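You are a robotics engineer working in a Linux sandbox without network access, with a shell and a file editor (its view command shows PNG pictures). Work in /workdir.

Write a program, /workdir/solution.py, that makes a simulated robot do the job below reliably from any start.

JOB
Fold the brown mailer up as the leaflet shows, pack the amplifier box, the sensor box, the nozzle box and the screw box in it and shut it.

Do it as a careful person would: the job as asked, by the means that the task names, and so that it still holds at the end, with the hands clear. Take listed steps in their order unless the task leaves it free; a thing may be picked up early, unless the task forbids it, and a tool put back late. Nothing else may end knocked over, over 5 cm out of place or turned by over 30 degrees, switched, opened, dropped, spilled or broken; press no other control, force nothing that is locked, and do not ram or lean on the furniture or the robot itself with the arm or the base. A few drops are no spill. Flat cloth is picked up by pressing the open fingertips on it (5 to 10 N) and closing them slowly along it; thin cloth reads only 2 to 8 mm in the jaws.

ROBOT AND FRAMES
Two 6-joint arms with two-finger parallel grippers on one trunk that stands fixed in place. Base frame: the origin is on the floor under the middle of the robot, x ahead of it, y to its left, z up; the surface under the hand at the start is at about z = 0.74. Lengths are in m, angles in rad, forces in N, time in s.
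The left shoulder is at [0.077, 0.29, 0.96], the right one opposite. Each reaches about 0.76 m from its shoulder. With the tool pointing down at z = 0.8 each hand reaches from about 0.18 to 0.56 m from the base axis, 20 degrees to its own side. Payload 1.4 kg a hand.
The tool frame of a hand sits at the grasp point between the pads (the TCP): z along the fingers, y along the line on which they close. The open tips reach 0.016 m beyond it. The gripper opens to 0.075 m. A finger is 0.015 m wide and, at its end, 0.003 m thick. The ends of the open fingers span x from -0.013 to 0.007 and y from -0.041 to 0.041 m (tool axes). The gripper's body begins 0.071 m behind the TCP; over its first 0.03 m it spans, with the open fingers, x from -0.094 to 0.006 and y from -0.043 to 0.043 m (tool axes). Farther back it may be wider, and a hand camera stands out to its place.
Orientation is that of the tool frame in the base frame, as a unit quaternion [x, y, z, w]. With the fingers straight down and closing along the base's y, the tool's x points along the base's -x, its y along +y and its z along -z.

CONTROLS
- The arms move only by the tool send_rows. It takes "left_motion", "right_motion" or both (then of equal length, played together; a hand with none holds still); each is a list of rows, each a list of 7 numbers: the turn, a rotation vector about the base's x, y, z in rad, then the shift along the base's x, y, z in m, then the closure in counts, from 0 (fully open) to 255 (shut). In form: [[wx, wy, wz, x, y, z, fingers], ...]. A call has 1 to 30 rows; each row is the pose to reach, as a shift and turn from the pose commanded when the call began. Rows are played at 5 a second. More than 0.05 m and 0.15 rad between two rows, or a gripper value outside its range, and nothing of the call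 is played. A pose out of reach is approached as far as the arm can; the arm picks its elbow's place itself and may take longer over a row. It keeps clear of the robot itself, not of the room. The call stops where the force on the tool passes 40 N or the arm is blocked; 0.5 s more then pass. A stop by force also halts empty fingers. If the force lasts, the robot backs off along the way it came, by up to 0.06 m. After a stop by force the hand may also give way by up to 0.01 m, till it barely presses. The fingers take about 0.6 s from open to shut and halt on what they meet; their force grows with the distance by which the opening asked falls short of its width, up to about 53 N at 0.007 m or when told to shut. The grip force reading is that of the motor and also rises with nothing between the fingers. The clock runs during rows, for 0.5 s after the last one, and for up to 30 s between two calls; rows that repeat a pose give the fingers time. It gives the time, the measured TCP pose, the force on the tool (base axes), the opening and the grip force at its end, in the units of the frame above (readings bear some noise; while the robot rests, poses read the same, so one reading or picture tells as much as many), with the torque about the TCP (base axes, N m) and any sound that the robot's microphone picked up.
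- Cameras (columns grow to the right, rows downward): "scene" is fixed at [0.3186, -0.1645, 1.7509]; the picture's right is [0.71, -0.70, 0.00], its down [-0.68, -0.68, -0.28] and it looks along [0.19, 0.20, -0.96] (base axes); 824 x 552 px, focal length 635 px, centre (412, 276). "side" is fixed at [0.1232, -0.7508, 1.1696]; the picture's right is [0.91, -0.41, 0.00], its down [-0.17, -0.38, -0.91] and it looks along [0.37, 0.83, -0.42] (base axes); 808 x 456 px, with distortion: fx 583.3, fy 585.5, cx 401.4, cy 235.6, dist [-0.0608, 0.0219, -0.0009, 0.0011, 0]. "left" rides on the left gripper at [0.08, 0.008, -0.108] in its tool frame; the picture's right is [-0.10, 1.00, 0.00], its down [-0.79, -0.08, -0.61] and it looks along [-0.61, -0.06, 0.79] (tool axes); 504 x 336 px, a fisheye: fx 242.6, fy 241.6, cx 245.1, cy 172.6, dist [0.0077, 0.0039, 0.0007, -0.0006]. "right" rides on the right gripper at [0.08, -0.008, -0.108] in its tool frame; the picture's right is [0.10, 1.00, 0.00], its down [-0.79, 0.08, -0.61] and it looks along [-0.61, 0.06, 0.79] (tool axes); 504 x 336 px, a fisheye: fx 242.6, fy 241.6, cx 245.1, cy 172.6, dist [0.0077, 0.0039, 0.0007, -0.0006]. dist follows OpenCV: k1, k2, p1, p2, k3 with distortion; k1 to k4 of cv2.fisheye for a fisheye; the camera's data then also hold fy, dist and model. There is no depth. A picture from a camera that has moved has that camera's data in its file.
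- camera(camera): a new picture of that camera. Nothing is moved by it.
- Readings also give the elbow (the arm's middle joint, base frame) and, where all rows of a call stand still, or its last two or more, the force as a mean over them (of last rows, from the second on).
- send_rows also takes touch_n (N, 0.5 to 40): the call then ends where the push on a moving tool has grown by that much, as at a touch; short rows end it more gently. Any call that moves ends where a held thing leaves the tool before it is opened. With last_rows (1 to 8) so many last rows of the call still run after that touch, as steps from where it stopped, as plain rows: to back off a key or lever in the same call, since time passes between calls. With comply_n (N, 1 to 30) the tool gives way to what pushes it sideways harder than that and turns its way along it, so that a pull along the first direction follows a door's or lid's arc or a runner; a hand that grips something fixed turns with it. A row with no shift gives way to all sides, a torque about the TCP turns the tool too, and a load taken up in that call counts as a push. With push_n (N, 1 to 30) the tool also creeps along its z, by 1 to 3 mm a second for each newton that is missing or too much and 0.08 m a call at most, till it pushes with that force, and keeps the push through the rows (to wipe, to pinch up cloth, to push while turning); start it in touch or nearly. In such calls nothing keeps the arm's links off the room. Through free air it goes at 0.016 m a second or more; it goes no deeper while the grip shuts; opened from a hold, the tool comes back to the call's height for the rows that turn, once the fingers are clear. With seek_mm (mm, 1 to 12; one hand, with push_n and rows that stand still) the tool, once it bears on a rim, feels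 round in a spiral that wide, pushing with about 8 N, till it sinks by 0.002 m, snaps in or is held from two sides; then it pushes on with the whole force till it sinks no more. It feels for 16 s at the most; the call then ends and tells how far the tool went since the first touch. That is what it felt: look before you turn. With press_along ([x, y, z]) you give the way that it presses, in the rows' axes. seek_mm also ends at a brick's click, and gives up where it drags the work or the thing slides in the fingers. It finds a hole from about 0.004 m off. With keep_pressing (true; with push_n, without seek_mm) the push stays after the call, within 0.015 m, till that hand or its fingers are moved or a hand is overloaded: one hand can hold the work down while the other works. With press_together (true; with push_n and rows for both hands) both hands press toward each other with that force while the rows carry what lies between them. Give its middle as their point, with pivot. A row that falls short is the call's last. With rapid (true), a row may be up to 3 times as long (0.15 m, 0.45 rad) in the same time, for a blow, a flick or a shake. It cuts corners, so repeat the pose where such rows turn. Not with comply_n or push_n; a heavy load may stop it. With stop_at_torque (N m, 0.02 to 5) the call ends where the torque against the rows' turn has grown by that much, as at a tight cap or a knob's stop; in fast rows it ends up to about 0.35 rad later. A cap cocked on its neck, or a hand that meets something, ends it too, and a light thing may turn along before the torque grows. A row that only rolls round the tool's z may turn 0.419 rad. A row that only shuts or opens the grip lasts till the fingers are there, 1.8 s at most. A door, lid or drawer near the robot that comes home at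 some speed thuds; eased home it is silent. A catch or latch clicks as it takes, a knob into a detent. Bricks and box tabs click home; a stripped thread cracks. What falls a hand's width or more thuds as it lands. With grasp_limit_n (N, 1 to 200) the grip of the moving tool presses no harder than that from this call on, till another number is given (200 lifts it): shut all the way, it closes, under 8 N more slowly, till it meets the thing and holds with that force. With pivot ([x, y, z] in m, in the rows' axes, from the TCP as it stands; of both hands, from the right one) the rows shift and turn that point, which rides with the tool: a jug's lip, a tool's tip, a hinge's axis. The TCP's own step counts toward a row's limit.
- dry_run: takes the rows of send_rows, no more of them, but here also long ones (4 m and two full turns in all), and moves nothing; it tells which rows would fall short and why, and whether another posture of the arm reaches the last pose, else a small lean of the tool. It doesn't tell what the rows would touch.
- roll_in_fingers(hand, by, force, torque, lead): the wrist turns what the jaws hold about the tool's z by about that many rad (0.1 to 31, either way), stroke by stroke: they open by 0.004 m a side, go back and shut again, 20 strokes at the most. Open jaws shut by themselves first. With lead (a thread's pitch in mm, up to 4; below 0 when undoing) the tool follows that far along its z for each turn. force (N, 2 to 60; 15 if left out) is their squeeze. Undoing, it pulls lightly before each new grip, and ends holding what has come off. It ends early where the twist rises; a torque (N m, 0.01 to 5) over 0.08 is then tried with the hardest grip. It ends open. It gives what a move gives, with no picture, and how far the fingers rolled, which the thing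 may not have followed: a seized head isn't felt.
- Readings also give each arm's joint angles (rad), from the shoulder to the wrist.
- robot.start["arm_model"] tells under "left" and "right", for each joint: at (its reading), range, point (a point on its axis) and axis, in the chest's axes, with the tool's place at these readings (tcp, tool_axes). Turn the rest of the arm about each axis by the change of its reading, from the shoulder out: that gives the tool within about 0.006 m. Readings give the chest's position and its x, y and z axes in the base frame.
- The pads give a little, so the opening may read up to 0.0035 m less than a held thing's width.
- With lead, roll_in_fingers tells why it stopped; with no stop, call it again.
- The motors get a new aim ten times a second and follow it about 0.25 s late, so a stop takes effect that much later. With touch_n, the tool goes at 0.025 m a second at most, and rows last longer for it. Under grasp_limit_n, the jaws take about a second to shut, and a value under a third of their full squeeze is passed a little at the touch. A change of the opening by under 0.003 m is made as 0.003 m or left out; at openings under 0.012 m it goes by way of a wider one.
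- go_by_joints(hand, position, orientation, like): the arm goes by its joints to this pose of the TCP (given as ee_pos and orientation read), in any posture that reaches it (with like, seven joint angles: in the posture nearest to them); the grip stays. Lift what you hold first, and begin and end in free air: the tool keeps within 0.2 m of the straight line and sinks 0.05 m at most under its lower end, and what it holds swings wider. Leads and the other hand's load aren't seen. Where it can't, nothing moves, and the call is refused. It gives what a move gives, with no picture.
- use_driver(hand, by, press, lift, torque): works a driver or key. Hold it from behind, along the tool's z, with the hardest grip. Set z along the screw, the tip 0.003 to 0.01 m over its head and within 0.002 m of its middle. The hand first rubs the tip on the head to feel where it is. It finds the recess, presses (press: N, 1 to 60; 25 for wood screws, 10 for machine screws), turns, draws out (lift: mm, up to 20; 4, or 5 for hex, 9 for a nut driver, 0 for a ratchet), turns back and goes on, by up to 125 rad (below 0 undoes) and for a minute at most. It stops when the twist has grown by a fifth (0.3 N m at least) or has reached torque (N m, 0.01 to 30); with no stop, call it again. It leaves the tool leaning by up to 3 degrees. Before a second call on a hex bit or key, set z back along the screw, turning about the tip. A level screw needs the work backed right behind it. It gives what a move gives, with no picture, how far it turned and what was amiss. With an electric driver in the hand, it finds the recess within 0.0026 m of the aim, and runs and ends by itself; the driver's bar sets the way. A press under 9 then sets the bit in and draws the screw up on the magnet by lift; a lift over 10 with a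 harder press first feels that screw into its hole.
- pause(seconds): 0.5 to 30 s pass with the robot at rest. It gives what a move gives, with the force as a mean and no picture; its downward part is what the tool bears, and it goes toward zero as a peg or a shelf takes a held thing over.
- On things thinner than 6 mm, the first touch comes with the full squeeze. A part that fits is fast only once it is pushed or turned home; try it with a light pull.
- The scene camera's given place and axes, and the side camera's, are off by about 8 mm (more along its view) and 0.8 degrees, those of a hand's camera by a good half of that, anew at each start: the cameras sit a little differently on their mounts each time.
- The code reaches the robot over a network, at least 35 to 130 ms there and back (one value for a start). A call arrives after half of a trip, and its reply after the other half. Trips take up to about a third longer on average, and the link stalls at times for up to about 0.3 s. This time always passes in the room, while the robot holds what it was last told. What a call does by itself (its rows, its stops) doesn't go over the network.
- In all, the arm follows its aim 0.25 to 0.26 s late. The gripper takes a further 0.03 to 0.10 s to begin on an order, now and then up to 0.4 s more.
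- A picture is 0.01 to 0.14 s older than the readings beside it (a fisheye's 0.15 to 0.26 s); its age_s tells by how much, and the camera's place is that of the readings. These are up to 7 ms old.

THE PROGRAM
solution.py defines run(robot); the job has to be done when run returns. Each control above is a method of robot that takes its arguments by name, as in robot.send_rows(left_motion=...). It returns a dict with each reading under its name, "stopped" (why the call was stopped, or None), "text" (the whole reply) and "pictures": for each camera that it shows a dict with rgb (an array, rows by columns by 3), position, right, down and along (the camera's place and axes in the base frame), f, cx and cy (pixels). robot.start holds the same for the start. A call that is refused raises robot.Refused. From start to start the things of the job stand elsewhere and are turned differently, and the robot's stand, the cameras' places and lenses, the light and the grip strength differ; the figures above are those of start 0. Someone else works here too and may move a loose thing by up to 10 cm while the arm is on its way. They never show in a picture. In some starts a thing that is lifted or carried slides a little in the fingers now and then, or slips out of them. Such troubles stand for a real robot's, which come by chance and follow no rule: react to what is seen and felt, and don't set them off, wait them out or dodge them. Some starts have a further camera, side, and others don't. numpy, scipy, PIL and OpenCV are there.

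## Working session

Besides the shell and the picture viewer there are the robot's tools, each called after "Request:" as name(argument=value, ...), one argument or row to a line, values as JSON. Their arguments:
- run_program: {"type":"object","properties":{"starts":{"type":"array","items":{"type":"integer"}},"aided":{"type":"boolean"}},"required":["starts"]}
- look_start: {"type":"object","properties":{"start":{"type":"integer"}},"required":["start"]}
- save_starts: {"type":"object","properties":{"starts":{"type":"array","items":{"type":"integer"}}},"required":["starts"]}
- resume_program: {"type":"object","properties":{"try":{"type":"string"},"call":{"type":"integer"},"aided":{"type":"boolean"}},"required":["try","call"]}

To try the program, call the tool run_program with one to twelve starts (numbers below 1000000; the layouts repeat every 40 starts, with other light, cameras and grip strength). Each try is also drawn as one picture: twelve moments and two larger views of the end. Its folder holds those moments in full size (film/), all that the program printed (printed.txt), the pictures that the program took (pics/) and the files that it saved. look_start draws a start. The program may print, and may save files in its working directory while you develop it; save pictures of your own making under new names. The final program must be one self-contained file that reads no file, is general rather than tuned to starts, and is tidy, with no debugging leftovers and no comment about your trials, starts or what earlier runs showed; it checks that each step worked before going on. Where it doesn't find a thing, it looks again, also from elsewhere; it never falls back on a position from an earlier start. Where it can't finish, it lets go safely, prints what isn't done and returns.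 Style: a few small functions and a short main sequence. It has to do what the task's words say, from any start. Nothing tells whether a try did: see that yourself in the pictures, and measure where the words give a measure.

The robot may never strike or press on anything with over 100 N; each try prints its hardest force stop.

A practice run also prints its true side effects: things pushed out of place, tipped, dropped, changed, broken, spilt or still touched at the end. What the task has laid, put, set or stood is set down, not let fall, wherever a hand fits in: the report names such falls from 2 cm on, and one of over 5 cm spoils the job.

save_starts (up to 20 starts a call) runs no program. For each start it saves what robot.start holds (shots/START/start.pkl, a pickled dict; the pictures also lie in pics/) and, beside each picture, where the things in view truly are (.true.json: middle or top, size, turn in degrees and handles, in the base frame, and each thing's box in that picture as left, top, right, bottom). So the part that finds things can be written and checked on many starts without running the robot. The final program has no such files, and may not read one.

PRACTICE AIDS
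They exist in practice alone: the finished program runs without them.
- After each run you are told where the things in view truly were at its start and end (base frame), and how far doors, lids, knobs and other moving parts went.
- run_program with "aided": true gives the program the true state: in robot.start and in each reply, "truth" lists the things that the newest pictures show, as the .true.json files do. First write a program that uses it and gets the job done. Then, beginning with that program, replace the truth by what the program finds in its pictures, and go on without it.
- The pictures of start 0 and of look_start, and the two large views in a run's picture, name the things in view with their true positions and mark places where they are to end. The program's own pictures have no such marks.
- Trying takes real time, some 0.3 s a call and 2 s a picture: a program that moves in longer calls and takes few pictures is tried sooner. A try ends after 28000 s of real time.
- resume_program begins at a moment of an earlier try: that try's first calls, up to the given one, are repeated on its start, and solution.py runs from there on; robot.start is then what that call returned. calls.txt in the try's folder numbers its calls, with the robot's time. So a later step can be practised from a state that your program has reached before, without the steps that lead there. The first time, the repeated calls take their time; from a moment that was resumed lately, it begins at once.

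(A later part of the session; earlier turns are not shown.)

```bash
cd /workdir; cat src/c_vision.py src/d_calib.py src/e_model.py
```

```text
# ---------------------------------------------------------------- cameras

class View:
    """A picture with its camera's lens and pose."""

    def __init__(self, data, T=None):
        self.data, self.rgb = data, data["rgb"]
        self.given = pose(square(np.c_[data["right"], data["down"], data["along"]]), data["position"])
        self.T = self.given if T is None else T
        colour = self.rgb.astype(np.float32) + 8
        self.grey = cv2.GaussianBlur(colour.mean(2), (0, 0), 0.6)
        self.brown = cv2.GaussianBlur((colour[..., 0] - colour[..., 2]) / colour.sum(2), (0, 0), 0.7)

    def project(self, points, T=None):
        x, y, z = np.moveaxis(apply(inverse(self.T if T is None else T), points), -1, 0)
        d = self.data
        if d.get("model") == "fisheye":
            r = np.hypot(x, y) + 1e-12
            angle = np.arctan2(r, z)
            scale = angle * np.polyval(np.r_[d["dist"][::-1], 1], angle ** 2) / r
            a, b = x * scale, y * scale
        else:
            a, b = x / np.maximum(z, 0.01), y / np.maximum(z, 0.01)
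            if "dist" in d:
                k1, k2, p1, p2, k3 = d["dist"]
                r2 = np.minimum(a * a + b * b, 2)
                scale = np.polyval([k3, k2, k1, 1], r2)
                a, b = (a * scale + 2 * p1 * a * b + p2 * (r2 + 2 * a * a),
                        b * scale + p1 * (r2 + 2 * b * b) + 2 * p2 * a * b)
        return np.stack([d["cx"] + d["f"] * a, d["cy"] + d.get("fy", d["f"]) * b], -1)

    def inside(self, pixels, border=3):
        height, width = self.grey.shape
        return ((pixels > border) & (pixels < [width - border, height - border])).all(-1)

    def sample(self, image, pixels):
        return map_coordinates(image, [pixels[..., 1] - 0.5, pixels[..., 0] - 0.5], order=1, mode="nearest")

    def plan(self, image, xs, ys, z=TABLE):
        """The picture as seen from straight above, on a level plane: rows are x, columns y."""
        x, y = np.meshgrid(xs, ys, indexing="ij")
        pixels = (self.project(np.stack([x, y, np.full_like(x, z)], -1)) - 0.5).astype(np.float32)
        return cv2.remap(image, pixels[..., 0], pixels[..., 1], cv2.INTER_LINEAR)


def nudge(T, x):
    return pose(turn(x[:3]) @ T[:3, :3], T[:3, 3] + x[3:])


# ---------------------------------------------------------------- the flat blank

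HALF_OUTLINE = MM * np.array([
    (-101.5, 0), (-104, 6.5), (-111.7, 9.5), (-111.7, 90), (-110, 90), (-108, 116), (-94, 140.5),
    (-61, 140.5), (-57, 136), (-57, 91.5), (-55.3, 91.5), (-55.3, 152.5), (-51.5, 153),
    (-48.8, 214.5), (-37, 214.5), (-37, 217.5), (-21, 217.5), (-21, 214.5), (21, 214.5),
    (21, 217.5), (37, 217.5), (37, 214.5), (48.8, 214.5), (51.5, 153), (55.3, 152.5),
    (55.3, 91.5), (57, 91.5), (57, 136), (61, 140.5), (94, 140.5), (108, 116), (110, 90),
    (112, 90), (112, 83), (114.5, 83), (117, 94), (122, 104), (131, 114), (143, 123), (159, 132),
    (194, 132), (209.5, 84.5), (217, 83), (217, 78.5), (250, 78.5), (263.5, 73), (270, 58), (270, 0)])
OUTLINE = np.r_[HALF_OUTLINE, HALF_OUTLINE[-2:0:-1] * [1, -1]]


def within(polygon, point):
    """How far a point lies inside a polygon; below zero outside."""
    return cv2.pointPolygonTest(np.float32(polygon / MM), tuple(map(float, point / MM)), True) * MM


def rim_points(polygon, step=0.004):
    """Points along a polygon's longer sides, with their outward normals."""
    found = []
    for a, b in zip(polygon, np.roll(polygon, -1, 0)):
        length, along = np.linalg.norm(b - a), unit(b - a)
        normal = np.array([-along[1], along[0]])
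        if length > 0.012:
            found += [np.r_[a + along * t, normal] for t in np.arange(0.003, length - 0.002, step)]
    found = np.array([f for f in found if within(polygon, f[:2] + 0.006 * f[2:]) < -0.003])
    return found[:, :2], found[:, 2:]


RIM, RIM_NORMALS = rim_points(OUTLINE)


def rim_hits(view, camera, reach):
    """Where brown ends near the blank's outline, for a camera pose in the blank's frame."""
    facing = ((camera[:2, 3] - RIM) * RIM_NORMALS).sum(1) > 0
    points = np.c_[RIM, np.where(facing, 0.0005, CARD)]
    pixels = view.project(points, camera)
    out = np.c_[RIM_NORMALS, np.zeros(len(RIM))] * MM
    along = view.project(points + np.cross(out, [0, 0, 1]), camera) - pixels
    normals = along[:, ::-1] * [1, -1] / np.linalg.norm(along, axis=1)[:, None]
    normals *= np.sign((normals * (view.project(points + out, camera) - pixels)).sum(1))[:, None]
    offsets = np.arange(-reach - 2, reach + 2.01, 0.25)
    line = pixels[:, None] + normals[:, None] * offsets[None, :, None]
    brown, grey = view.sample(view.brown, line), view.sample(view.grey, line)
    fall = (brown[:, :-16] - brown[:, 16:] > 0.07) & (grey[:, 16:] > 0.6 * grey[:, :-16])
    slope = (brown[:, 5:-11] - brown[:, 11:-5]) * fall
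    good = (slope.max(1) > 0) & view.inside(pixels)
    hits = pixels + normals * offsets[slope.argmax(1) + 8][:, None]
    return points[good], hits[good], normals[good]


def fit_outline(view, camera, place, size, reaches):
    """Fit the numbers x so that the outline, seen from place(camera, x), lies on the picture's.
    Returns the camera's pose in the blank's frame and how many points agree."""
    for reach in reaches:
        points, hits, normals = rim_hits(view, camera, reach)
        if len(points) < 30:
            return camera, 0
        fit = least_squares(lambda x: ((view.project(points, place(camera, x)) - hits) * normals).sum(1),
                            np.zeros(size), loss="cauchy", f_scale=max(0.5, reach / 5), x_scale="jac")
        camera = place(camera, fit.x)
    return camera, int((np.abs(fit.fun) < 1).sum())


def slide(camera, x):
    return pose(turn([0, 0, x[2]]), [x[0], x[1], 0]) @ camera


def find_blank(view):
    """The flat blank's pose in a picture from above, or None."""
    cell, half = 0.004, 72
    xs, ys = np.arange(-0.15, 1.0, cell), np.arange(-0.7, 0.7, cell)
    bright = view.grey > 0.45 * np.median(view.grey[view.grey > np.percentile(view.grey, 50)])
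    brown = view.plan(np.clip((view.brown - 0.09) / 0.05, -1, 1).astype(np.float32) * bright, xs, ys)
    best = -np.inf, None
    for yaw in np.radians(np.arange(0, 360, 4)):
        shape = np.zeros((2 * half + 1,) * 2, np.float32)
        corners = OUTLINE @ turn([0, 0, yaw])[:2, :2].T / cell + half
        cv2.fillPoly(shape, [np.int32(np.round(corners[:, ::-1]))], 1)
        shape = 2 * shape - cv2.dilate(shape, np.ones((13, 13)))
        _, score, _, (j, i) = cv2.minMaxLoc(cv2.matchTemplate(brown, shape, cv2.TM_CCORR))
        if score > best[0]:
            best = score, flat(xs[i + half], ys[j + half], yaw)
    camera, agree = fit_outline(view, inverse(best[1]) @ view.T, slide, 3, (10, 6, 4))
    return view.T @ inverse(camera) if agree > 60 else None


# ---------------------------------------------------------------- calibration

APEX = np.array([0.0045, 0.0025, 0.0])
LOOKS = [(0, 0, 0, 30, 40), (50, 35, -60, 0, 90), (-40, 30, -120, 20, 100), (-75, 45, -90, -10, 60),
         (-30, 40, -20, -30, -20), (40, 25, 30, -20, -40), (85, 15, -90, 10, -10), (0, 40, -70, 50, -30),
         (-55, 10, 60, -10, 110), (20, 20, 150, 0, 130)]


def rest_pose(arm):
    return pose(attitude(), [0.24, 0.44 * arm.side, 0.95])


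def park(hands, *arms):
    """Lift the hands and take them aside, out of the cameras' way."""
    arms = arms or hands.both
    hands.move({arm: [shifted(arm.goal, [0, 0, max(0.0, 0.92 - arm.goal[2, 3])]), rest_pose(arm)]
                for arm in arms}, speed=0.2)


def find_apex(views, guess):
    """The pixel of a fingertip's point, which stays dark in all of a hand's pictures."""
    grey = np.median([v.grey for v in views], 0)
    column, row = np.int32(guess)
    patch = cv2.resize(grey[row - 16:row + 20, column - 16:column + 16], None, fx=8, fy=8,
                       interpolation=cv2.INTER_CUBIC)
    dark = patch < (np.percentile(patch, 4) + np.percentile(patch, 70)) / 2
    _, labels, stats, _ = cv2.connectedComponentsWithStats(np.uint8(dark))
    rows, columns = np.nonzero(labels == 1 + stats[1:, cv2.CC_STAT_AREA].argmax())
    top = rows < rows.min() + 12
    return np.array([column - 16 + (columns[top].mean() + 0.5) / 8, row - 16 + rows.min() / 8])


def fit_lens(views, nominal):
    """The hand camera's true pose on the hand, from where it sees the open fingertips."""
    tips = np.array([APEX * [1, s, 1] + [0, s * OPEN / 2, 0] for s in (-1, 1)])
    seen = np.array([find_apex(views, p) for p in views[0].project(tips, nominal)])
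    fit = least_squares(lambda x: np.r_[(views[0].project(tips, nudge(nominal, x)) - seen).ravel() / 0.3,
                                        x[:3] / 0.004, x[3:] / 0.003], np.zeros(6))
    return nudge(nominal, fit.x)


def look_poses(arm, blank):
    """Varied poses from which the hand's camera sees the blank."""
    for yaw, lean, toward, dx, dy in LOOKS:
        place = [min(blank[0, 3], 0.44) + dx * MM, blank[1, 3] + dy * MM * arm.side, TABLE + 0.09]
        for back in np.arange(0, 0.13, 0.02):
            T = pose(attitude(yaw * arm.side, lean, toward * arm.side),
                     place + back * np.array([-0.5, arm.side, 0]))
            if arm.solve(T, arm.home, margin=0.08)[1] < MM:
                yield T
                break


def survey(hands, arm, blank):
    """Look at the blank from many postures. Returns the joints and camera pose for each."""
    views, shots, lags = [], [], []
    friction, arm.friction = arm.friction, np.zeros(6)
    for T in look_poses(arm, blank):
        before = arm.goal_joints
        try:
            hands.jump(arm, T)
        except hands.robot.Refused:
            arm.goal_joints = before
            continue
        view = View(hands.picture(arm.name))
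        views.append(view)
        lags.append(arm.goal_joints - arm.offset - arm.joints)
        nominal = inverse(arm.reading) @ view.given
        guess = inverse(blank) @ view.given
        if shots:
            guess = inverse(blank) @ drift @ view.given
        camera, agree = fit_outline(view, guess, slide, 3, (30, 18))
        camera, agree = fit_outline(view, camera, nudge, 6, (14, 8, 4, 3, 2))
        if agree > 90:
            shots.append((arm.joints, camera))
            drift = blank @ camera @ inverse(view.given)
    if len(shots) < 4:
        raise Failed(f"the {arm.name} camera did not see the blank often enough")
    arm.friction = 0.9 * (friction + 2 * np.median(np.abs(lags), 0)) / 3
    arm.lens = fit_lens(views, nominal)
    return shots


def fit_arms(arms, shots, blank):
    """Fit both arms' joint offsets and the blank's pose to the surveys."""
    def residuals(x):
        place = flat(*x[:3])
        out = [(x[:3] - start) / [0.02, 0.02, 0.05]]
        for arm, e in zip(arms, x[3:].reshape(2, -1)):
            out += [e[:6] / 0.025, e[6:9] / 0.002, e[9:12] / 0.005, e[12:] / 0.0007]
            for joints, camera in shots[arm]:
                seen = place @ camera @ inverse(arm.lens) @ pose(turn(e[9:12]), e[12:])
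                told = shifted(arm.chain(joints + e[:6])[0], e[6:9])
                out += [(seen[:3, 3] - told[:3, 3]) / 0.0011, turn_of(seen[:3, :3] @ told[:3, :3].T) / 0.006]
        return np.concatenate(out)

    start = np.r_[blank[:2, 3], yaw_of(blank)]
    x = least_squares(residuals, np.r_[start, np.zeros(30)], loss="soft_l1", f_scale=1.5).x
    for arm, e in zip(arms, x[3:].reshape(2, -1)):
        arm.goal_joints = arm.goal_joints - arm.offset + e[:6]
        arm.offset, arm.base = e[:6], e[6:9]
        arm.lens = inverse(pose(turn(e[9:12]), e[12:])) @ arm.lens
        arm.goal = arm.forward(arm.goal_joints)
    return flat(*x[:3])


def calibrate(hands):
    """Use the blank as a target to correct the arms and the scene camera.
    Returns the blank's pose and the scene camera's."""
    for arm in hands.both:
        hands.jump(arm, rest_pose(arm))
    scene = View(hands.picture("scene"))
    blank = find_blank(scene)
    if blank is None:
        raise Failed("the blank was not found")
    shots = {}
    for arm in hands.both:
        shots[arm] = survey(hands, arm, blank)
        hands.jump(arm, rest_pose(arm))
    true_blank = fit_arms(hands.both, shots, blank)
    camera, _ = fit_outline(scene, inverse(blank) @ scene.T, nudge, 6, (4, 3, 2))
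    return true_blank, true_blank @ camera


# ---------------------------------------------------------------- the mailer's panels

def mirrored(half):
    return half + [(u, -v) for u, v in reversed(half)]


def panel_table():
    """Each panel's parent, a point of its crease, its outward direction and its outline, in mm."""
    panels = {
        "floor": (None, (0, 0), (1, 0), mirrored([(-54, 93.2), (54, 93.2)])),
        "front": ("floor", (-54, 0), (-1, 0), mirrored([(-101.5, 0.1), (-104, 6.5), (-111.7, 9.5), (-111.7, 90), (-54, 90)])),
        "back": ("floor", (54, 0), (1, 0), mirrored([(54, 90), (112, 90)])),
        "lid": ("back", (112, 0), (1, 0), mirrored([(112, 82), (217, 82)])),
        "flap": ("lid", (217, 0), (1, 0), mirrored([(217, 78.5), (250, 78.5), (263.5, 73), (270, 58)]))}
    ear = [(57, 90), (57, 136), (61, 140.5), (94, 140.5), (108, 116), (110, 90)]
    for name, parent, crease, outline in (
            ("front ear", "front", 90, [(-u, v) for u, v in ear]),
            ("back ear", "back", 90, ear),
            ("wing", "lid", 82, [(114.5, 82), (117, 94), (122, 104), (131, 114), (143, 123), (159, 132),
                                 (194, 132), (209.5, 84.5), (209.5, 82)]),
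            ("outer", "floor", 93.2, [(-55.3, 93.2), (-55.3, 151.3), (55.3, 151.3), (55.3, 93.2)]),
            ("top", "outer", 151.3, [(-51.5, 151.3), (-51.5, 158.1), (51.5, 158.1), (51.5, 151.3)]),
            ("inner", "top", 158.1, [(-51.3, 158.1), (-48.8, 214.5), (48.8, 214.5), (51.3, 158.1)])):
        for side in (1, -1):
            panels[name, side] = (parent if parent in panels else (parent, side), (0, side * crease), (0, side),
                                  [(u, side * v) for u, v in outline])
    return panels


PANELS = panel_table()


class Mailer:
    """Where the mailer lies and how far each crease is bent, in degrees."""

    def __init__(self, place, angles=None):
        self.place, self.angles = place, {name: 0.0 for name in PANELS} | (angles or {})

    def bent(self, angles):
        return Mailer(self.place, self.angles | angles)

    def frame(self, name):
        """What takes a panel's points from where they lie in the flat blank to where they are."""
        parent, point, (du, dv), _ = PANELS[name]
        if parent is None:
            return self.place
        return self.frame(parent) @ about(np.r_[point, 1.5] * MM, [dv, -du, 0], np.radians(self.angles[name]))

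    def point(self, name, u, v, z=0):
        return apply(self.frame(name), MM * np.array([u, v, z]))

    def outward(self, name):
        return self.frame(name)[:3, :2] @ PANELS[name][2]

    def normal(self, name):
        """The way a panel moves as it is folded."""
        return self.frame(name)[:3, 2]
```

```bash
cd /workdir; cat src/g_fold.py src/h_sides.py
```

```text
# ---------------------------------------------------------------- folding

DOWN = np.array([0, 0, -1.0])


def at(frame, x, y, z, yaw=0, lean=0, toward=0, pad=0.0):
    """A hand's pose in a frame, in mm and degrees. With pad, the place is that of the point so
    far along the closing line, as a rule one fingertip."""
    return frame @ pose(attitude(yaw, lean, toward), MM * np.array([x, y, z])) @ pose(p=[0, -pad * MM, 0])


def along(frame, *force):
    return frame[:3, :3] @ np.array(force, float)


def polar(radius, degrees):
    return radius * np.cos(np.radians(degrees)), radius * np.sin(np.radians(degrees))


def turned(frame, degrees):
    return frame @ pose(turn([0, 0, np.radians(degrees)]))


def above(T, height):
    return shifted(T, [0, 0, height * MM])


def landing(T):
    """The last centimetre of a way down, in steps short enough for a soft touch."""
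    return [above(T, height) for height in (14, 11, 8, 5, 2.5, 0)]


def edge_lift(R, side, shapes, panel, spot, crease, squeeze, opening=OPEN):
    """The path on which an open hand's outer pad bears on a flat panel's edge and carries it up.
    shapes are the mailers that it passes through."""
    def hand(shape, out=0.0):
        return pose(R, shape.point(panel, *spot) + out * MM * shape.outward(panel) - R[:, 1] * side * opening / 2)

    first, inward = shapes[0], -shapes[0].outward(panel)
    path = [(above(hand(first, 7), 50), opening), *landing(hand(first, 7)), 3 * DOWN,
            (hand(first), 0.6 * squeeze * inward + 3 * DOWN), (hand(first, -2), squeeze * inward + 2 * DOWN)]
    path += [(hand(shape, -2), squeeze * unit((crease - shape.point(panel, *spot)) * [1, 1, 0.6]))
             for shape in shapes[1:]]
    return path + [SLACK, hand(shapes[3], 25)]


def run_paths(hands, paths, speed=0.07):
    """Go to the paths' beginnings briskly and follow them with care."""
    return (hands.move({arm: path[:1] for arm, path in paths.items()}, speed=0.2)
            or hands.move({arm: path[1:] for arm, path in paths.items()}, speed=speed))


def press_path(T, push):
    return [(above(T, 70), SHUT), *landing(T), push]


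def drag(hands, points, places, force=5):
    """Press each hand's shut fingers on a point of the mailer and take it through these places."""
    paths = {}
    for arm, point in points.items():
        R = attitude(-90 * arm.side, 20, -90 * arm.side)
        track = [pose(R, apply(place, np.r_[point, CARD + MM])) for place in places]
        down = np.array([0, 0, -force])
        paths[arm] = [(above(track[0], 70), SHUT), *landing(track[0]), down]
        paths[arm] += [(B, down + 0.55 * force * unit(B[:3, 3] - A[:3, 3])) for A, B in zip(track, track[1:])]
        paths[arm] += [track[-1], down, SLACK, above(track[-1], 70)]
    hands.move({arm: path[:1] for arm, path in paths.items()}, speed=0.2)
    hands.move({arm: path[1:] for arm, path in paths.items()}, speed=0.08)


SPOTS = MM * np.array([(u, side * v) for u, v in ((-83, 115), (83, 115), (0, 135), (0, 180), (175, 105), (240, 50))
                       for side in (1, -1)])


def stroke(hands, mailer, goal, near, force=7):
    """Drag the flat blank toward a goal, turning it by 50 degrees at most. The fingers hold best
    on small panels far from the middle."""
    share = min(1, np.radians(50) / (gap(mailer, goal)[1] + 1e-9))
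    places = [between(mailer, goal, t) for t in np.linspace(0, share, 7)]
    tracks = np.array([apply(place, np.c_[SPOTS, np.zeros(len(SPOTS))]) for place in places])
    beyond = np.maximum(0, near - tracks[..., 0].min(0)) + np.maximum(0, tracks[..., 0].max(0) - 0.56)
    points = {arm: SPOTS[np.argmax((arm.side * tracks[..., 1]).min(0) - 10 * beyond)] for arm in hands.both}
    drag(hands, points, places, force)


def touch(shape, panel, spot, R, force=0, drag=0):
    """A waypoint on which shut fingers push a panel on, sliding toward its crease if there is drag."""
    return pose(R, shape.point(panel, *spot)), force * (shape.normal(panel) - drag * shape.outward(panel))


def back_off(T, by):
    return T @ pose(p=[0, 0, -by * MM])


# ---------------------------------------------------------------- back and front wall, lid to one side

RISE = [(50, 60, 7, 0), (70, 60, 7, 0), (90, 58, 7.5, 0), (110, 54, 8, 0.2), (130, 46, 8, 0.45)]
FLATTEN = [(140, 27, 13, 0.45), (147, 22, 22, 0.45)]
EASE = [(138, 27, 6, 0.45), (125, 35, 2, 0.45), (105, 45, 0, 0), (80, 55, 0, 0), (55, 58, 0, 0)]


def lid_and_front_hand(hands, mailer):
    return (hands.left, hands.right) if mailer.place[1, 0] > 0 else (hands.right, hands.left)


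def facing(mailer, yaw, lean, toward):
    """A hand's attitude, counted from the mailer's axis that points away from the robot."""
    return turned(mailer.place, -90 * np.sign(mailer.place[1, 0]))[:3, :3] @ attitude(yaw, lean, toward)


def inward(mailer, arm, lean):
    return facing(mailer, 0, lean, -90 * arm.side)


def wall_arc(mailer, arm, wall, spot, rows):
    return [touch(mailer.bent({wall: angle}), wall, spot, inward(mailer, arm, lean), force, drag)
            for angle, lean, force, drag in rows]


def flatten_wall(hands, mailer, arm, wall, spot):
    """Press a wall down and keep it there till its crease has set."""
    hands.move({arm: wall_arc(mailer, arm, wall, spot, FLATTEN)}, speed=0.04)
    hands.robot.pause(seconds=20)
    dbg(hands, 'flat')
    hands.move({arm: wall_arc(mailer, arm, wall, spot, EASE)}, speed=0.07)
    hands.move({arm: [back_off(arm.goal, 60), shifted(back_off(arm.goal, 60), [0, 0.12 * arm.side, 0])]}, speed=0.15)


def swing_lid(hands, mailer, arm):
    """Raise the tuck flap's edge off the table, take the flap and swing the lid and back wall up by it."""
    shapes = [mailer.bent({"back": min(0.3 * a, 5), "lid": a - min(0.3 * a, 5), "flap": min(0.3 * a, 7)})
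              for a in (0, 3, 7, 12, 18, 24, 30, 36, 40)]
    path = edge_lift(inward(mailer, arm, 7), arm.side, shapes, "flap", (270, 0), mailer.point("back", 54, 0, 1.5), 10.5)
    run_paths(hands, {arm: path[:10]})
    hands.move({arm: path[10:]}, speed=0.1)
    dbg(hands, 'lifted')
    R = inward(mailer, arm, 60)
    ready, under = (pose(R, mailer.point("floor", u, 0, 6) - arm.side * R[:, 1] * 0.0275) for u in (290, 242))
    hands.move({arm: [(above(ready, 45), 0.055), above(ready, 15)]})
    hands.move({arm: [ready, under]}, speed=0.04)

    def swung(back, lid, force=1):
        shape = mailer.bent({"back": back, "lid": lid})
        return (pose(inward(mailer, arm, max(18, 90 - back - lid)), shape.point("flap", 237, 0, 1.5)),
                force * (3 * shape.normal("flap") + 2 * shape.outward("flap")))

    hands.move({arm: [(swung(8, 12)[0], 0.015), SHUT, swung(10, 14, 0), swung(25, 15), swung(45, 15), swung(75, 12)]}, speed=0.1)
    dbg(hands, 'swung')
    hands.move({arm: [swung(45, 12, 0), 0.05, back_off(swung(45, 12)[0], 70)]})


def fold_back(hands, mailer):
    arm, holder = lid_and_front_hand(hands, mailer)
    u = mailer.place[:3, 0]
    R = inward(mailer, holder, 58)
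    run_paths(hands, {holder: press_path(pose(R, mailer.point("floor", -10, 0, 4)), 15 * DOWN + 5 * u)})
    swing_lid(hands, mailer, arm)
    dbg(hands, 'let go')
    hands.move({arm: [(wall_arc(mailer, arm, "back", (304, 0), [(25, 50, 0, 0)])[0][0], SHUT),
                      *wall_arc(mailer, arm, "back", (224, 0), [(10, 60, 0, 0)]),
                      *wall_arc(mailer, arm, "back", (109, 0), [(28, 60, 0, 0)])]}, speed=0.15)
    hands.move({arm: wall_arc(mailer, arm, "back", (104, 0), RISE + [(138, 30, 15, 0.45)])})
    dbg(hands, '138')
    shape = mailer.bent({"back": 138})
    hands.move({holder: [SLACK, back_off(holder.goal, 90),
                         *[touch(shape.bent({"lid": a}), "lid", (207, 0), R, 0) for a in (10,)],
                         *[touch(shape.bent({"lid": a}), "lid", (207, 0), R, 0)[0] for a in (-15,)],
                         (touch(shape.bent({"lid": -40}), "lid", (207, 0), R, 0)[0], -2.5 * shape.bent({"lid": -40}).normal("lid"))]})
    hands.robot.pause(seconds=10)
    dbg(hands, 'lid back')
    hands.move({holder: [(back_off(holder.goal, 170), SLACK)]})
    flatten_wall(hands, mailer, arm, "back", (104, 0))
    park(hands)


def fold_front(hands, mailer, look):
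    lifter, arm = lid_and_front_hand(hands, mailer)
    spot = lambda r: (-54 - r, -30 * lifter.side)
    slope = 90 - mailer.angles["back"] - mailer.angles["lid"]
    grip = pose(turn(mailer.place[:3, 1] * np.radians(slope)) @ facing(mailer, 0, 10, 0), mailer.point("flap", 240, 0, 1.5))
    hands.move({lifter: [(above(back_off(grip, 50), 20), OPEN)],
                arm: [(wall_arc(mailer, arm, "front", spot(110), [(25, 60, 0, 0)])[0][0], SHUT)]}, speed=0.2)
    hands.move({lifter: [grip, SHUT, grip, above(grip, 70)]})
    dbg(hands, 'lifted')
    hands.move({arm: wall_arc(mailer, arm, "front", spot(80), [(4, 60, 0, 0)])
                + wall_arc(mailer, arm, "front", spot(30), [(10, 60, 0, 0)])}, speed=0.08)
    hands.move({lifter: [above(grip, 4), 0.03, OPEN, back_off(grip, 60)]})
    dbg(hands, 'propped')
    mailer = look(mailer)
    hold = pose(facing(mailer, 0, 25, 0), mailer.point("floor", 9, 10 * lifter.side, 4))
    hands.move({lifter: [(above(hold, 230), SHUT), above(hold, 30)]})
    hands.move({lifter: [above(hold, 24), above(hold, 20), above(hold, 17), *landing(hold), 17 * DOWN]}, speed=0.07)
    dbg(hands, 'held')
    mailer = look(mailer)
    hands.move({arm: wall_arc(mailer, arm, "front", spot(46), [(15, 60, 3, 0), (25, 60, 6, 0), (37, 60, 7, 0)] + RISE + [(139, 44, 13, 0.45)])}, speed=0.07)
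    dbg(hands, '130')
    hands.move({lifter: [SLACK, above(lifter.goal, 230)]})
    flatten_wall(hands, mailer, arm, "front", spot(51))
    park(hands)


def turn_upright(hands, mailer, place):
    """Lift the mailer by its tuck flap and set it down at this place."""
    arm = lid_and_front_hand(hands, mailer)[0]

    def grip(share):
        shape = Mailer(between(mailer.place, place, share), mailer.angles)
        return shape.frame("flap") @ pose(turn([0, np.radians(87), 0]) @ attitude(-90 * arm.side, 67, -90 * arm.side),
                                          MM * np.array([243, 40 * arm.side, 1.5]))

    hands.move({arm: [(above(back_off(grip(0), 30), 50), OPEN)]}, speed=0.2)
    hands.move({arm: [grip(0), SHUT, grip(0), *[above(grip(share), 55) for share in (0, 0.33, 0.66, 1)],
                      above(grip(1), 3), 0.03, OPEN, above(back_off(grip(1), 60), 40)]})
    park(hands)


# ---------------------------------------------------------------- ears and side walls, lid away from the robot

def astride(mailer, side, inward, forward):
    """The attitude of a hand that comes from one side, with its closing line across the side wall."""
    return mailer.place[:3, :3] @ turn([-side * np.radians(inward), 0, 0]) @ attitude(0, forward, 0)


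def aside(mailer, T, side, v=230, z=170):
    """A pose moved out to one side of the mailer and up."""
    u = apply(inverse(mailer.place), T[:3, 3])[0]
    return pose(T[:3, :3], apply(mailer.place, [u, side * v * MM, z * MM]))


def hold_floor(hands, mailer, arm, opening):
    """Press on the floor with spread fingers, which also keep the front and back wall from leaning in."""
    T = at(mailer.place, 0, 24 * arm.side, 4, -90 * arm.side, 40, -90 * arm.side)
    hands.move({arm: [(aside(mailer, T, arm.side), SHUT), above(back_off(T, 60), 70), above(T, 25)]}, speed=0.2)
    hands.move({arm: [above(T, 18), opening, *landing(T), 15 * DOWN]}, speed=0.07)


def leave_floor(hands, mailer, arm):
    T = arm.goal
    hands.move({arm: [SLACK, above(T, 8), 0.02, above(back_off(T, 60), 70), aside(mailer, T, arm.side)]}, speed=0.15)


EAR_ARCS = {"front ear": [(-70, 90, 35, 90), (-30, 90, 35, 90), (15, 90, 35, 90), (60, 90, 38, 90), (95, 90, 42, 90),
                          (118, 90, 45, 85), (138, 90, 45, 80)],
            "back ear": [(-72, 0, 58, 90), (-30, 0, 58, 90), (15, 0, 58, 88), (60, 20, 56, 80), (95, 50, 54, 70),
                         (118, 72, 52, 63), (136, 82, 49, 59)]}


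def fold_ear(hands, mailer, arm, name):
    side, ear = arm.side, (name, arm.side)
    end = 1 if name == "back ear" else -1
    path = [touch(mailer.bent({ear: angle}), ear, (74 * end, 129 * side),
                  mailer.place[:3, :3] @ attitude(-yaw * side, lean, -toward * side), 2 * (angle > -50))
            for angle, yaw, lean, toward in EAR_ARCS[name]]
    first, last = shifted(path[0][0], along(mailer.place, 0.014 * end, 0.004 * side, 0)), path[3][0]
    hands.move({arm: [(aside(mailer, first, side, 210, 110), SHUT), aside(mailer, first, side, 170, 40), first]}, speed=0.15)
    hands.move({arm: path}, speed=0.08)
    hands.robot.pause(seconds=15)
    hands.move({arm: [(path[-2][0], SLACK), path[-3][0], last]}, speed=0.06)
    hands.move({arm: [aside(mailer, last, side, 150, 45), aside(mailer, last, side, 200, 110)]}, speed=0.15)


def right_walls(hands, mailer, arm):
    """Push the front and the back wall up till their ears stand on the floor."""
    side = arm.side
    for wall, end, yaw, lean in (("front", -1, 90, 40), ("back", 1, 0, 68)):
        R = mailer.place[:3, :3] @ attitude(-yaw * side, lean, -90 * side)
        ready, near, home = (touch(mailer.bent({wall: angle}), wall, (90 * end, 76 * side), R, force)
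                             for angle, force in ((45, 0), (75, 0), (94, 4)))
        first = shifted(ready[0], along(mailer.place, 0.005 * end, 0, 0.008))
        hands.move({arm: [(aside(mailer, first, side, 200, 110), SHUT), aside(mailer, first, side, 140, 50), first]}, speed=0.15)
        hands.move({arm: [near, home, home[0], (first, SLACK)]}, speed=0.05)
        hands.move({arm: [aside(mailer, first, side, 140, 50), aside(mailer, first, side, 200, 110)]}, speed=0.15)


def rolled(mailer, side, outer, bend):
    return mailer.bent({("outer", side): outer, ("top", side): bend / 2, ("inner", side): bend / 2})


def lift_path(mailer, side, top, squeeze):
    shapes = [rolled(mailer, side, a - min(0.3 * a, 8), 2 * min(0.3 * a, 8)) for a in (0, 4, 9, 15, 22, 30, 38, 46) if a <= top]
    return edge_lift(astride(mailer, side, 9, 16), side, shapes, ("inner", side), (-8, side * 214.5),
                     mailer.point("floor", -8, side * 93, 1.5), squeeze, 0.045)


# The three creases' angles, how far from the last one the upper fingertip pushes, the opening,
# the hand's lean inward and forward, and the push.
HOOK = [(2, 0, 0, 66, 0, 52, 5, 0), (2, 0, 0, 40, 0, 54, 5, 0), (6, 0, 0, 22, 0, 56, 8, 0), (20, 3, 6, 22, 0, 58, 10, 2),
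        (40, 5, 10, 22, 10, 58, 14, 2.5), (65, 5, 10, 22, 35, 58, 18, 3), (88, 8, 10, 22, 45, 58, 22, 4)]
TUCK = [(90, 25, 12, 22, 45, 56, 24, 7), (90, 50, 12, 22, 45, 48, 26, 7.5), (90, 75, 12, 22, 45, 35, 26, 8), (90, 95, 15, 22, 45, 22, 26, 8.5),
        (90, 92, 45, 26, 36, 8, 28, 5), (90, 90, 75, 30, 20, 2, 32, 0)]


def side_path(mailer, side, rows):
    path, inner = [], ("inner", side)
    for *angles, reach, opening, lean, forward, force in rows:
        shape = mailer.bent(dict(zip((("outer", side), ("top", side), inner), angles)))
        R = astride(mailer, side, lean, forward)
        tip = shape.point(inner, 0, side * (158 + reach))
        path.append((pose(R, tip + R[:, 1] * side * opening * MM / 2), opening * MM, force * shape.normal(inner)))
    return path


def lift_side(hands, mailer, arm, rounds=((38, 9.5), (46, 9))):
    for top, squeeze in rounds:
        run_paths(hands, {arm: lift_path(mailer, arm.side, top, squeeze)})


def tuck_side(hands, mailer, arm):
    path = side_path(mailer, arm.side, HOOK + TUCK)
    first = shifted(path[0][0], along(mailer.place, 0, 0.012 * arm.side, 0))
    hands.move({arm: [(above(first, 40), SHUT), above(first, 12)]}, speed=0.2)
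    hands.move({arm: path}, speed=0.07)


def seat_wall(hands, mailer, arm):
    """Pinch the double wall and press on it with the palm, till its tabs click into the floor."""
    def hand(u, z, forward):
        return pose(astride(mailer, arm.side, 0, forward), apply(mailer.place, MM * np.array([u, 90 * arm.side, z])))

    home = hand(38, 13, 50)
    hands.move({arm: [(hand(15, 30, 38), 0.018, SLACK), hand(38, 26, 50), hand(38, 16, 50)]}, speed=0.05)
    hands.heard, arm.bearing = "", PALM
    for force in (24, 27, 30):
        hands.move({arm: [(home, 0.006, SLACK), SLACK, force * DOWN]})
        hands.move({arm: [(home, force * DOWN), 0.014, 0.014]})
        dbg(hands, 'pressed', (arm.name,))
        if hands.heard.count("click") > 1:
            break
    hands.move({arm: [(hand(38, 18, 50), SLACK), 0.04, hand(10, 85, 40), aside(mailer, hand(0, 0, 30), arm.side)]})
    arm.bearing = FINGERTIPS
    return "click" in hands.heard
```

```bash
cd /workdir; cat src/i_pack.py src/dev.py exp.py mk.py sim.py t.py mont.py geo.py
```

```text
# ---------------------------------------------------------------- the small boxes

SIZES = {"amplifier": (84, 36), "nozzle": (72, 28), "screw": (46, 34), "sensor": (56, 38)}
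SLOTS = {"amplifier": (2, 42, 0), "nozzle": (2, -46, 0), "screw": (-19, -4, 90), "sensor": (24, -4, 90)}
PACKING_LEAN = 28


def slot(mailer, name):
    u, v, yaw = SLOTS[name]
    return turned(mailer.place @ pose(p=[u * MM, v * MM, CARD]), yaw)


def reach_margin(arm, T):
    """How far the nearest joint stays from its stop; below zero out of reach or too near the robot's stand."""
    q, miss = arm.solve(T, arm.home)
    bulges = apply(T, MM * np.array([(98, 0, -150), (98, 0, -116), (-44, 0, -215), (-94, 0, -100)]))
    if miss > MM or ((bulges[:, 0] < 0.18) & (bulges[:, 2] < 0.92)).any():
        return -1.0
    return min(np.min(q - arm.offset - arm.limits[:, 0]), np.min(arm.limits[:, 1] - q + arm.offset))


def by_joints(arm, T, start=None):
    """Waypoints for a long way through free air, on which no joint winds up against its stop."""
    first, last = arm.solve(arm.goal if start is None else start)[0], arm.solve(T, arm.home)[0]
    ends = [arm.forward(q) for q in (first, last)]
    shares = np.linspace(0, 1, 2 + int(np.abs(last - first).max() / 0.3))[1:-1]
    return [pose(arm.forward(first + t * (last - first))[:3, :3], between(*ends, t)[:3, 3]) for t in shares] + [T]


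def take_box(hands, arm, grip, width):
    over = above(grip, 80)
    hands.move({arm: [(above(arm.goal, 0), min(OPEN, width + 0.022))] + by_joints(arm, over)}, speed=0.25, spin=0.7)
    hands.move({arm: [above(grip, 20), above(grip, 10), above(grip, 4), grip]})
    hands.move({arm: [width - 0.008, grip, grip, grip]}, grasp_limit_n=16)
    return not hands.move({arm: [over]}, carrying=True) and abs(arm.width - width) < 0.005


def put_box(hands, arm, goal, width):
    over = above(goal, 80)
    if hands.move({arm: by_joints(arm, over)}, speed=0.2, spin=0.7, carrying=True):
        return False
    hands.move({arm: [above(goal, 16), above(goal, 8), above(goal, 3), (goal, 1.5 * DOWN)]}, speed=0.1)
    dbg(hands, 'down', (arm.name,))
    hands.move({arm: [width + 0.004, (goal, SLACK), above(goal, 14), over]}, grasp_limit_n=200)
    return True


def spread_boxes(hands, mailer, arm):
    """Push the two long boxes apart with the backs of the fingers, to make room between them."""
    T = at(mailer.place, 2, -4, 10, 0, PACKING_LEAN, 0)
    hands.move({arm: [(above(T, 80), 0.035), above(T, 10), T, 0.055, 0.068, 0.068, 0.06, above(T, 80)]})
# ---- dev only
import pickle, base64, zlib
np.set_printoptions(precision=1, suppress=True, linewidth=200)
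class Spy:
    def __init__(s, robot, n=0):
        s.r, s.n, s.start, s.Refused, s.T, s.log, s.last = robot, n, robot.start, robot.Refused, {}, [], robot.start
        s.note(robot.start)
    def note(s, r):
        for t in r.get('truth', []): s.T[t['name'].replace('brown mailer ', '')] = dict(t, n=s.n)
    def __getattr__(s, k):
        def f(**a):
            s.n += 1
            r = getattr(s.r, k)(**a); s.note(r)
            if 'left_force' in r: s.last = r
            if r.get('stopped'): print('  STOP', s.n, k, r['stopped'][:75])
            odd = [l for l in r['text'].split('\n') if k != 'camera' and not l.startswith(('left_', 'right_', 'chest', 'time_s', 'left joints', 'right joints', 'stops so far', 'stopped in'))]
            if odd: print('  TXT', s.n, odd)
            return r
        return f
SHORT = {'front wall':'F','back wall':'B','lid':'lid','tuck flap':'flap'}
for _s in ('left','right'):
    for _a,_b in (('front ear','fe'),('back ear','be'),('outer wall','o'),('wall top','t'),('inner wall','i'),('lid wing','w')): SHORT[_s+' '+_a]=_s[0].upper()+_b
def true_mailer(spy):
    b = spy.T['brown mailer']; return flat(*b['centre'][:2], np.radians(b['yaw'] + 90))
def report(H, label='', M=None, arms=()):
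    spy = H.robot; b = spy.T.get('brown mailer')
    s = ' '.join(f"{SHORT[k]}={t['now']:.0f}" + ('' if t['n'] == spy.n else '?') for k, t in spy.T.items() if k in SHORT and abs(t['now']) > .6)
    print(f'[{spy.n}] {label}:', s, '|', b and (b['centre'], b['yaw'] + 90, b['tilt']))
    for a in arms:
        print('     ', a.name, 'tip', apply(inverse(M), a.true_pose()[:3, 3]) / MM, 'goal', apply(inverse(M), a.goal[:3, 3]) / MM, 'F', a.force @ M[:3, :3], 'w %.1f' % (a.width / MM), 'g %.1f' % spy.last[a.name+'_finger_force'], 'rot %.1f' % np.degrees(gap(a.goal, a.true_pose())[1]))
def snap(H, *names):
    k = H.robot.n
    for n in names:
        p = H.picture(n); cv2.imwrite(f's{k:03d}_{n}.jpg', p['rgb'][..., ::-1], [cv2.IMWRITE_JPEG_QUALITY, 95])
def save(H, name, **extra):
    d = dict(n=H.robot.n, arms=[a.__dict__ for a in H.both], extra=extra, T=H.robot.T)
    pickle.dump(d, open(f'ck_{name}.pkl', 'wb')); print('checkpoint', name, H.robot.n)
def load(robot):
    d = pickle.loads(zlib.decompress(base64.b64decode(CKPT)))
    H = Hands.__new__(Hands); H.robot = Spy(robot, d['n']); H.heard = ''; H.robot.T = d['T']
    H.both = tuple(Arm.__new__(Arm) for _ in range(2)); H.left, H.right = H.both
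    for a, x in zip(H.both, d['arms']): a.push = SLACK; a.lapsed = False; a.bearing = FINGERTIPS; a.__dict__.update(x)
    return H, d['extra']
def trace(H, M, cuts, cams=(), minlen=4):
    """Split the next long moves at these waypoint numbers and report."""
    def move(paths, **k):
        n = max(map(len, paths.values()))
        if n < minlen: return Hands.move(H, paths, **k)
        cs = [0] + [c for c in cuts if c < n] + [n]
        for a, b in zip(cs, cs[1:]):
            r = Hands.move(H, {arm: p[a:b] or [arm.goal] for arm, p in paths.items()}, **k)
            if cams: snap(H, *cams)
            report(H, 'wp%d' % b, M, list(paths))
            if r: return r
    H.move = move
def untrace(H): H.__dict__.pop('move', None)
KEYS = {'F':'front','B':'back','lid':'lid','flap':'flap'}
for _s,_g in (('L',1),('R',-1)):
    for _a,_b in (('fe','front ear'),('be','back ear'),('o','outer'),('t','top'),('i','inner'),('w','wing')): KEYS[_s+_a]=(_b,_g)
def truth(H, *cams):
    snap(H, *(cams or ('scene','side'))); spy=H.robot
    return Mailer(true_mailer(spy), {KEYS[SHORT[k]]: t['now'] for k, t in spy.T.items() if k in SHORT})
def dbg(H,label,cams=('side',)):
    snap(H,*cams); report(H,label,true_mailer(H.robot),[a for a in H.both if np.linalg.norm(a.push)>0])
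def true_box(H,name):
    t=H.robot.T[name+' box']; return flat(*t['centre'][:2],np.radians(t['yaw']))
def boxes(H,m):
    for n in SIZES:
        t=H.robot.T[n+' box']; print('   ',n,apply(inverse(m.place),t['centre'])/MM,'yaw %.0f'%np.degrees(wrap(np.radians(t['yaw'])-yaw_of(m.place),np.pi)),t['tilt'],H.robot.n-t['n'])
def run(robot):
    H,X=load(robot); L,R=H.both; cam=X['cam']
    for name in SIZES:
        m=truth(H,'scene'); box=true_box(H,name); across=SLOTS[name][2]
        hold=lambda frame,flip: at(turned(frame,flip-across),0,0,6,0,PACKING_LEAN,0)
        opts=[(min(reach_margin(a,hold(box,f)),reach_margin(a,above(hold(box,f),80))),a.name,f) for a in H.both for f in (0,180)]
        print(name,[(round(o[0],2),)+o[1:] for o in opts]); _,an,f=max(opts); arm=L if an=='left' else R
        if H.other(arm).goal[1,3]*H.other(arm).side<.3: park(H,H.other(arm))
        w=SIZES[name][0 if across else 1]*MM
        ok=take_box(H,arm,hold(box,f),w); print('took',ok,arm.width)
        put_box(H,arm,hold(slot(m,name),0),w)
        if name=='nozzle': spread_boxes(H,m,arm)
        if name in ('nozzle','sensor'): park(H); m=truth(H,'scene'); boxes(H,m)
    report(H,'packed'); save(H,'packed',M=m.place,cam=cam)
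# usage: mk.py exp.py [checkpoint.pkl]
import sys,glob,base64,zlib,pickle
s=''.join(open(f).read() for f in sorted(glob.glob('/workdir/src/[a-z]_*.py')))
open('/workdir/lib.py','w').write(s+open('/workdir/src/dev.py').read())
if len(sys.argv)>1:
    s+=open('/workdir/src/dev.py').read()
    if len(sys.argv)>2:
        b=open(sys.argv[2],'rb').read(); s+=f"CKPT={base64.b64encode(zlib.compress(b))!r}\n"; print('resume at call',pickle.loads(b)['n'])
    s+=open(sys.argv[1]).read(); compile(s,'s','exec'); open('/workdir/solution.py','w').write(s)
from lib import *
from scipy.spatial import ConvexHull
import pickle, itertools
def _box(x,y,z): return np.array(list(itertools.product(x,y,z)),float)
def _cyl(c,r,z): return np.array([(c+r*np.cos(a),r*np.sin(a),k) for a in np.arange(8)*np.pi/4 for k in z])
def solids(opening,side):
    out={}
    secs=[(0,-6,1.5),(-25,-27,5.5),(-52,-50,16),(-60,-68,20),(-72,-94,24),(-87,-94,24)]
    for s in (1,-1):
        for i,(a,b) in enumerate(zip(secs,secs[1:])):
            out[f'f{"+-"[s<0]}{i}']=np.array([(x,s*(opening/MM/2+y),z) for z,x0,t in (a,b) for x in (x0,5) for y in (0,t)])
    out['body']=_box((-94,6),(-43,43),(-87,-117)); out['wrist']=_cyl(-44,30,(-117,-215))
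    out['cam']=_box((66,98),(8*side-14,8*side+14),(-116,-152)); out['rod']=np.r_[_box((-20,),(-5,5),(-145,-158)),_box((70,),(8*side-5,8*side+5),(-126,-138))]
    return out
_c={}
def hulls(opening,side):
    k=(round(opening,4),side)
    if k not in _c: _c[k]={n:(p*MM,ConvexHull(p*MM).equations) for n,p in solids(opening,side).items()}
    return _c[k]
def _grid(poly,step=3):
    poly=np.array(poly,float); lo,hi=poly.min(0),poly.max(0)
    P=[(u,v) for u in np.arange(lo[0],hi[0],step*2) for v in np.arange(lo[1],hi[1],step*2) if within(poly*MM,np.array([u,v])*MM)>0]
    for a,b in zip(poly,np.roll(poly,-1,0)): P+=list(np.linspace(a,b,int(np.linalg.norm(b-a)/step)+2))
    return np.c_[np.array(P),np.full(len(P),1.5)]*MM
GRID={n:_grid(p[3]) for n,p in PANELS.items()}
NAME={v:k for k,v in KEYS.items()}|{'floor':'floor'}
def sd(T,opening,side,P):
    Q=apply(inverse(T),P); best=(9,'')
    for n,(p,e) in hulls(opening,side).items():
        d=(Q@e[:,:3].T+e[:,3]).max(1).min()
        if d<best[0]: best=(d,n)
    return best
def links(arm,q):
    T,ax,pt=arm.chain(q); pt=pt+arm.base; c=pt[4]-.0395*ax[4]
    return {'motor':(c+.04*ax[4],c+.075*ax[4],.036),'link':(pt[3],pt[4],.036),'fore':(pt[2],pt[3],.04)}
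def seg(P,a,b):
    t=np.clip((P-a)@(b-a)/((b-a)@(b-a)),0,1); return np.linalg.norm(P-a-t[:,None]*(b-a),axis=1).min()
def clear(T,opening,side,m,limit=8,extra={}):
    r={}
    for n in PANELS:
        P=apply(m.frame(n),GRID[n]); d,w=min([sd(T,opening,side,P)]+[(seg(P,a,b)-rad,k) for k,(a,b,rad) in extra.items()]); d=d/MM-1.5
        if d<limit: r[NAME[n]]=f'{d:.0f}{w}'
    d,w=min((apply(T,p)[:,2].min()-TABLE,n) for n,(p,e) in hulls(opening,side).items())
    if d/MM<limit: r['table']=f'{d/MM:.0f}{w}'
    return r
def cloud(T,opening,side):
    P=[]
    for p,e in hulls(opening,side).values():
        for a,b in itertools.combinations(p,2): P+=list(np.linspace(a,b,4))
    return apply(T,np.array(P))
def hand_gap(A,a,B,b): return min(sd(A,a,1,cloud(B,b,-1)),sd(B,b,-1,cloud(A,a,1)))[0]/MM
def arms(ck='runs/047_start8/ck_turn.pkl'):
    d=pickle.load(open(ck,'rb')); A=[Arm.__new__(Arm) for _ in range(2)]
    for a,x in zip(A,d['arms']): a.push=SLACK; a.bearing=FINGERTIPS; a.__dict__.update(x)
    return A
def told(arm,T,push=SLACK):
    q,e=arm.solve(T,arm.home if not hasattr(arm,'_q') else arm._q); arm._q=q; arm.goal_joints=q; arm.lead=np.zeros(6)
    tips,axes,points=arm.chain(q)
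    margin=np.degrees(np.minimum(q-arm.offset-arm.limits[:,0],arm.limits[:,1]-q+arm.offset))
    return arm.forward(q+np.cross(axes,tips[:3,3]-points)@push/STIFFNESS),e/MM,margin.min()
def check(arm,items,other=None,limit=8):
    """items: (waypoint, mailer, label)"""
    last=(None,0.0,SLACK)
    for w,m,label in items:
        last=waypoint(w,last); T,o,f=last; C,e,mg=told(arm,T,f); s=''
        if other is not None:
            a=(C,o,*other) if arm.side>0 else (*other,C,o); s='gap %.0f'%hand_gap(*a)
        print(label,'ik %.0f mg %.0f'%(e,mg),s,clear(T,o,arm.side,m,limit,links(arm,arm._q)))
def draw(scenes,out='v/m.png',size=380,scale=.95,views=((0,0),(90,0),(0,90),(35,30))):
    rows=[]
    for m,hs in scenes:
        row=[]
        for az,el in views:
            img=np.full((size,size,3),255,np.uint8); a,e=np.radians([az,el])
            look=np.array([np.cos(a)*np.cos(e),np.sin(a)*np.cos(e),-np.sin(e)]); right=np.array([np.sin(a),-np.cos(a),0]); down=np.cross(look,right)
            c=m.place[:3,3]+[0,0,.08]; pr=lambda P: np.int32(np.c_[(P-c)@right,(P-c)@down]/MM*scale+size/2)
            for n,p in PANELS.items(): cv2.polylines(img,[pr(apply(m.frame(n),np.c_[np.array(p[3]),np.full(len(p[3]),1.5)]*MM))],True,(30,90,170),1,cv2.LINE_AA)
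            for T,o,s in hs:
                for p,_ in hulls(o,s).values(): cv2.polylines(img,[cv2.convexHull(pr(apply(T,p)))],True,(200,60,0) if s>0 else (0,130,0),1,cv2.LINE_AA)
            row.append(img)
        rows.append(np.hstack(row))
    cv2.imwrite(out,np.vstack(rows))
from sim import *
L,R=arms('runs/067_start8/ck_raised.pkl')
m=Mailer(flat(.406,0,0),{'front':91,'back':91,'lid':-22}|{(e,s):88 for e in ('front ear','back ear') for s in (1,-1)}|{('outer',-1):90,('top',-1):66,('inner',-1):114})
C=told(L,at(m.place,0,24,4,-90,40,-90),17*DOWN+[0,-4,0])[0]
P=[(pose(astride(m,-1,0,f),apply(m.place,MM*np.array([u,-90,z]))),.012,d*DOWN) for u,z,f,d in ((15,25,35,0),(35,22,50,0),(40,13,50,0),(40,10,50,20),(40,14,55,20))]
check(R,[(w,m,'') for w in P],(C,.04),limit=14)
import sys,glob
from PIL import Image, ImageDraw
def mont(files,out,cols=3,w=560,crop=None):
    ims=[Image.open(f).convert('RGB') for f in files]
    if crop: ims=[m.crop(crop) for m in ims]
    h=max(int(m.height*w/m.width) for m in ims)
    W=Image.new('RGB',(cols*w,-(-len(ims)//cols)*h))
    for i,(m,f) in enumerate(zip(ims,files)):
        m=m.resize((w,int(m.height*w/m.width)),Image.LANCZOS); ImageDraw.Draw(m).text((4,4),f.split('/')[-1],fill=(255,255,0))
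        W.paste(m,((i%cols)*w,(i//cols)*h))
    W.save(out)
if __name__=='__main__':
    cols=int(sys.argv[1]); w=int(sys.argv[2]); a=sys.argv[3:]; crop=None
    if ',' in a[0]: crop=tuple(map(int,a[0].split(','))); a=a[1:]
    mont(a,'/workdir/v/m.png',cols,w,crop)
import numpy as np, cv2, json, pickle
def project(p, X):
    X=np.asarray(X,float); d=X-np.asarray(p['position'])
    x=d@np.asarray(p['right']); y=d@np.asarray(p['down']); z=d@np.asarray(p['along'])
    f=p['f']; fy=p.get('fy',f); m=p.get('model')
    if m=='fisheye':
        r=np.hypot(x,y)+1e-12; th=np.arctan2(r,z); k=p['dist']; t2=th*th
        s=th*(1+t2*(k[0]+t2*(k[1]+t2*(k[2]+t2*k[3]))))/r
        a,b=x*s,y*s
    else:
        a,b=x/z,y/z
        if 'dist' in p:
            k1,k2,p1,p2,k3=p['dist']; r2=a*a+b*b; s=1+r2*(k1+r2*(k2+r2*k3))
            a,b=a*s+2*p1*a*b+p2*(r2+2*a*a), b*s+p1*(r2+2*b*b)+2*p2*a*b
    return np.stack([p['cx']+f*a,p['cy']+fy*b],-1)
def truth(i):
    T={}
    for c in ['scene','side','left','right']:
        try: d=json.load(open(f'/workdir/shots/{i}/pics/000_{c}.true.json'))
        except Exception: continue
        for t in d['things']: T[t['name']]=t
    return T
def start(i): return pickle.load(open(f'/workdir/shots/{i}/start.pkl','rb'))
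```

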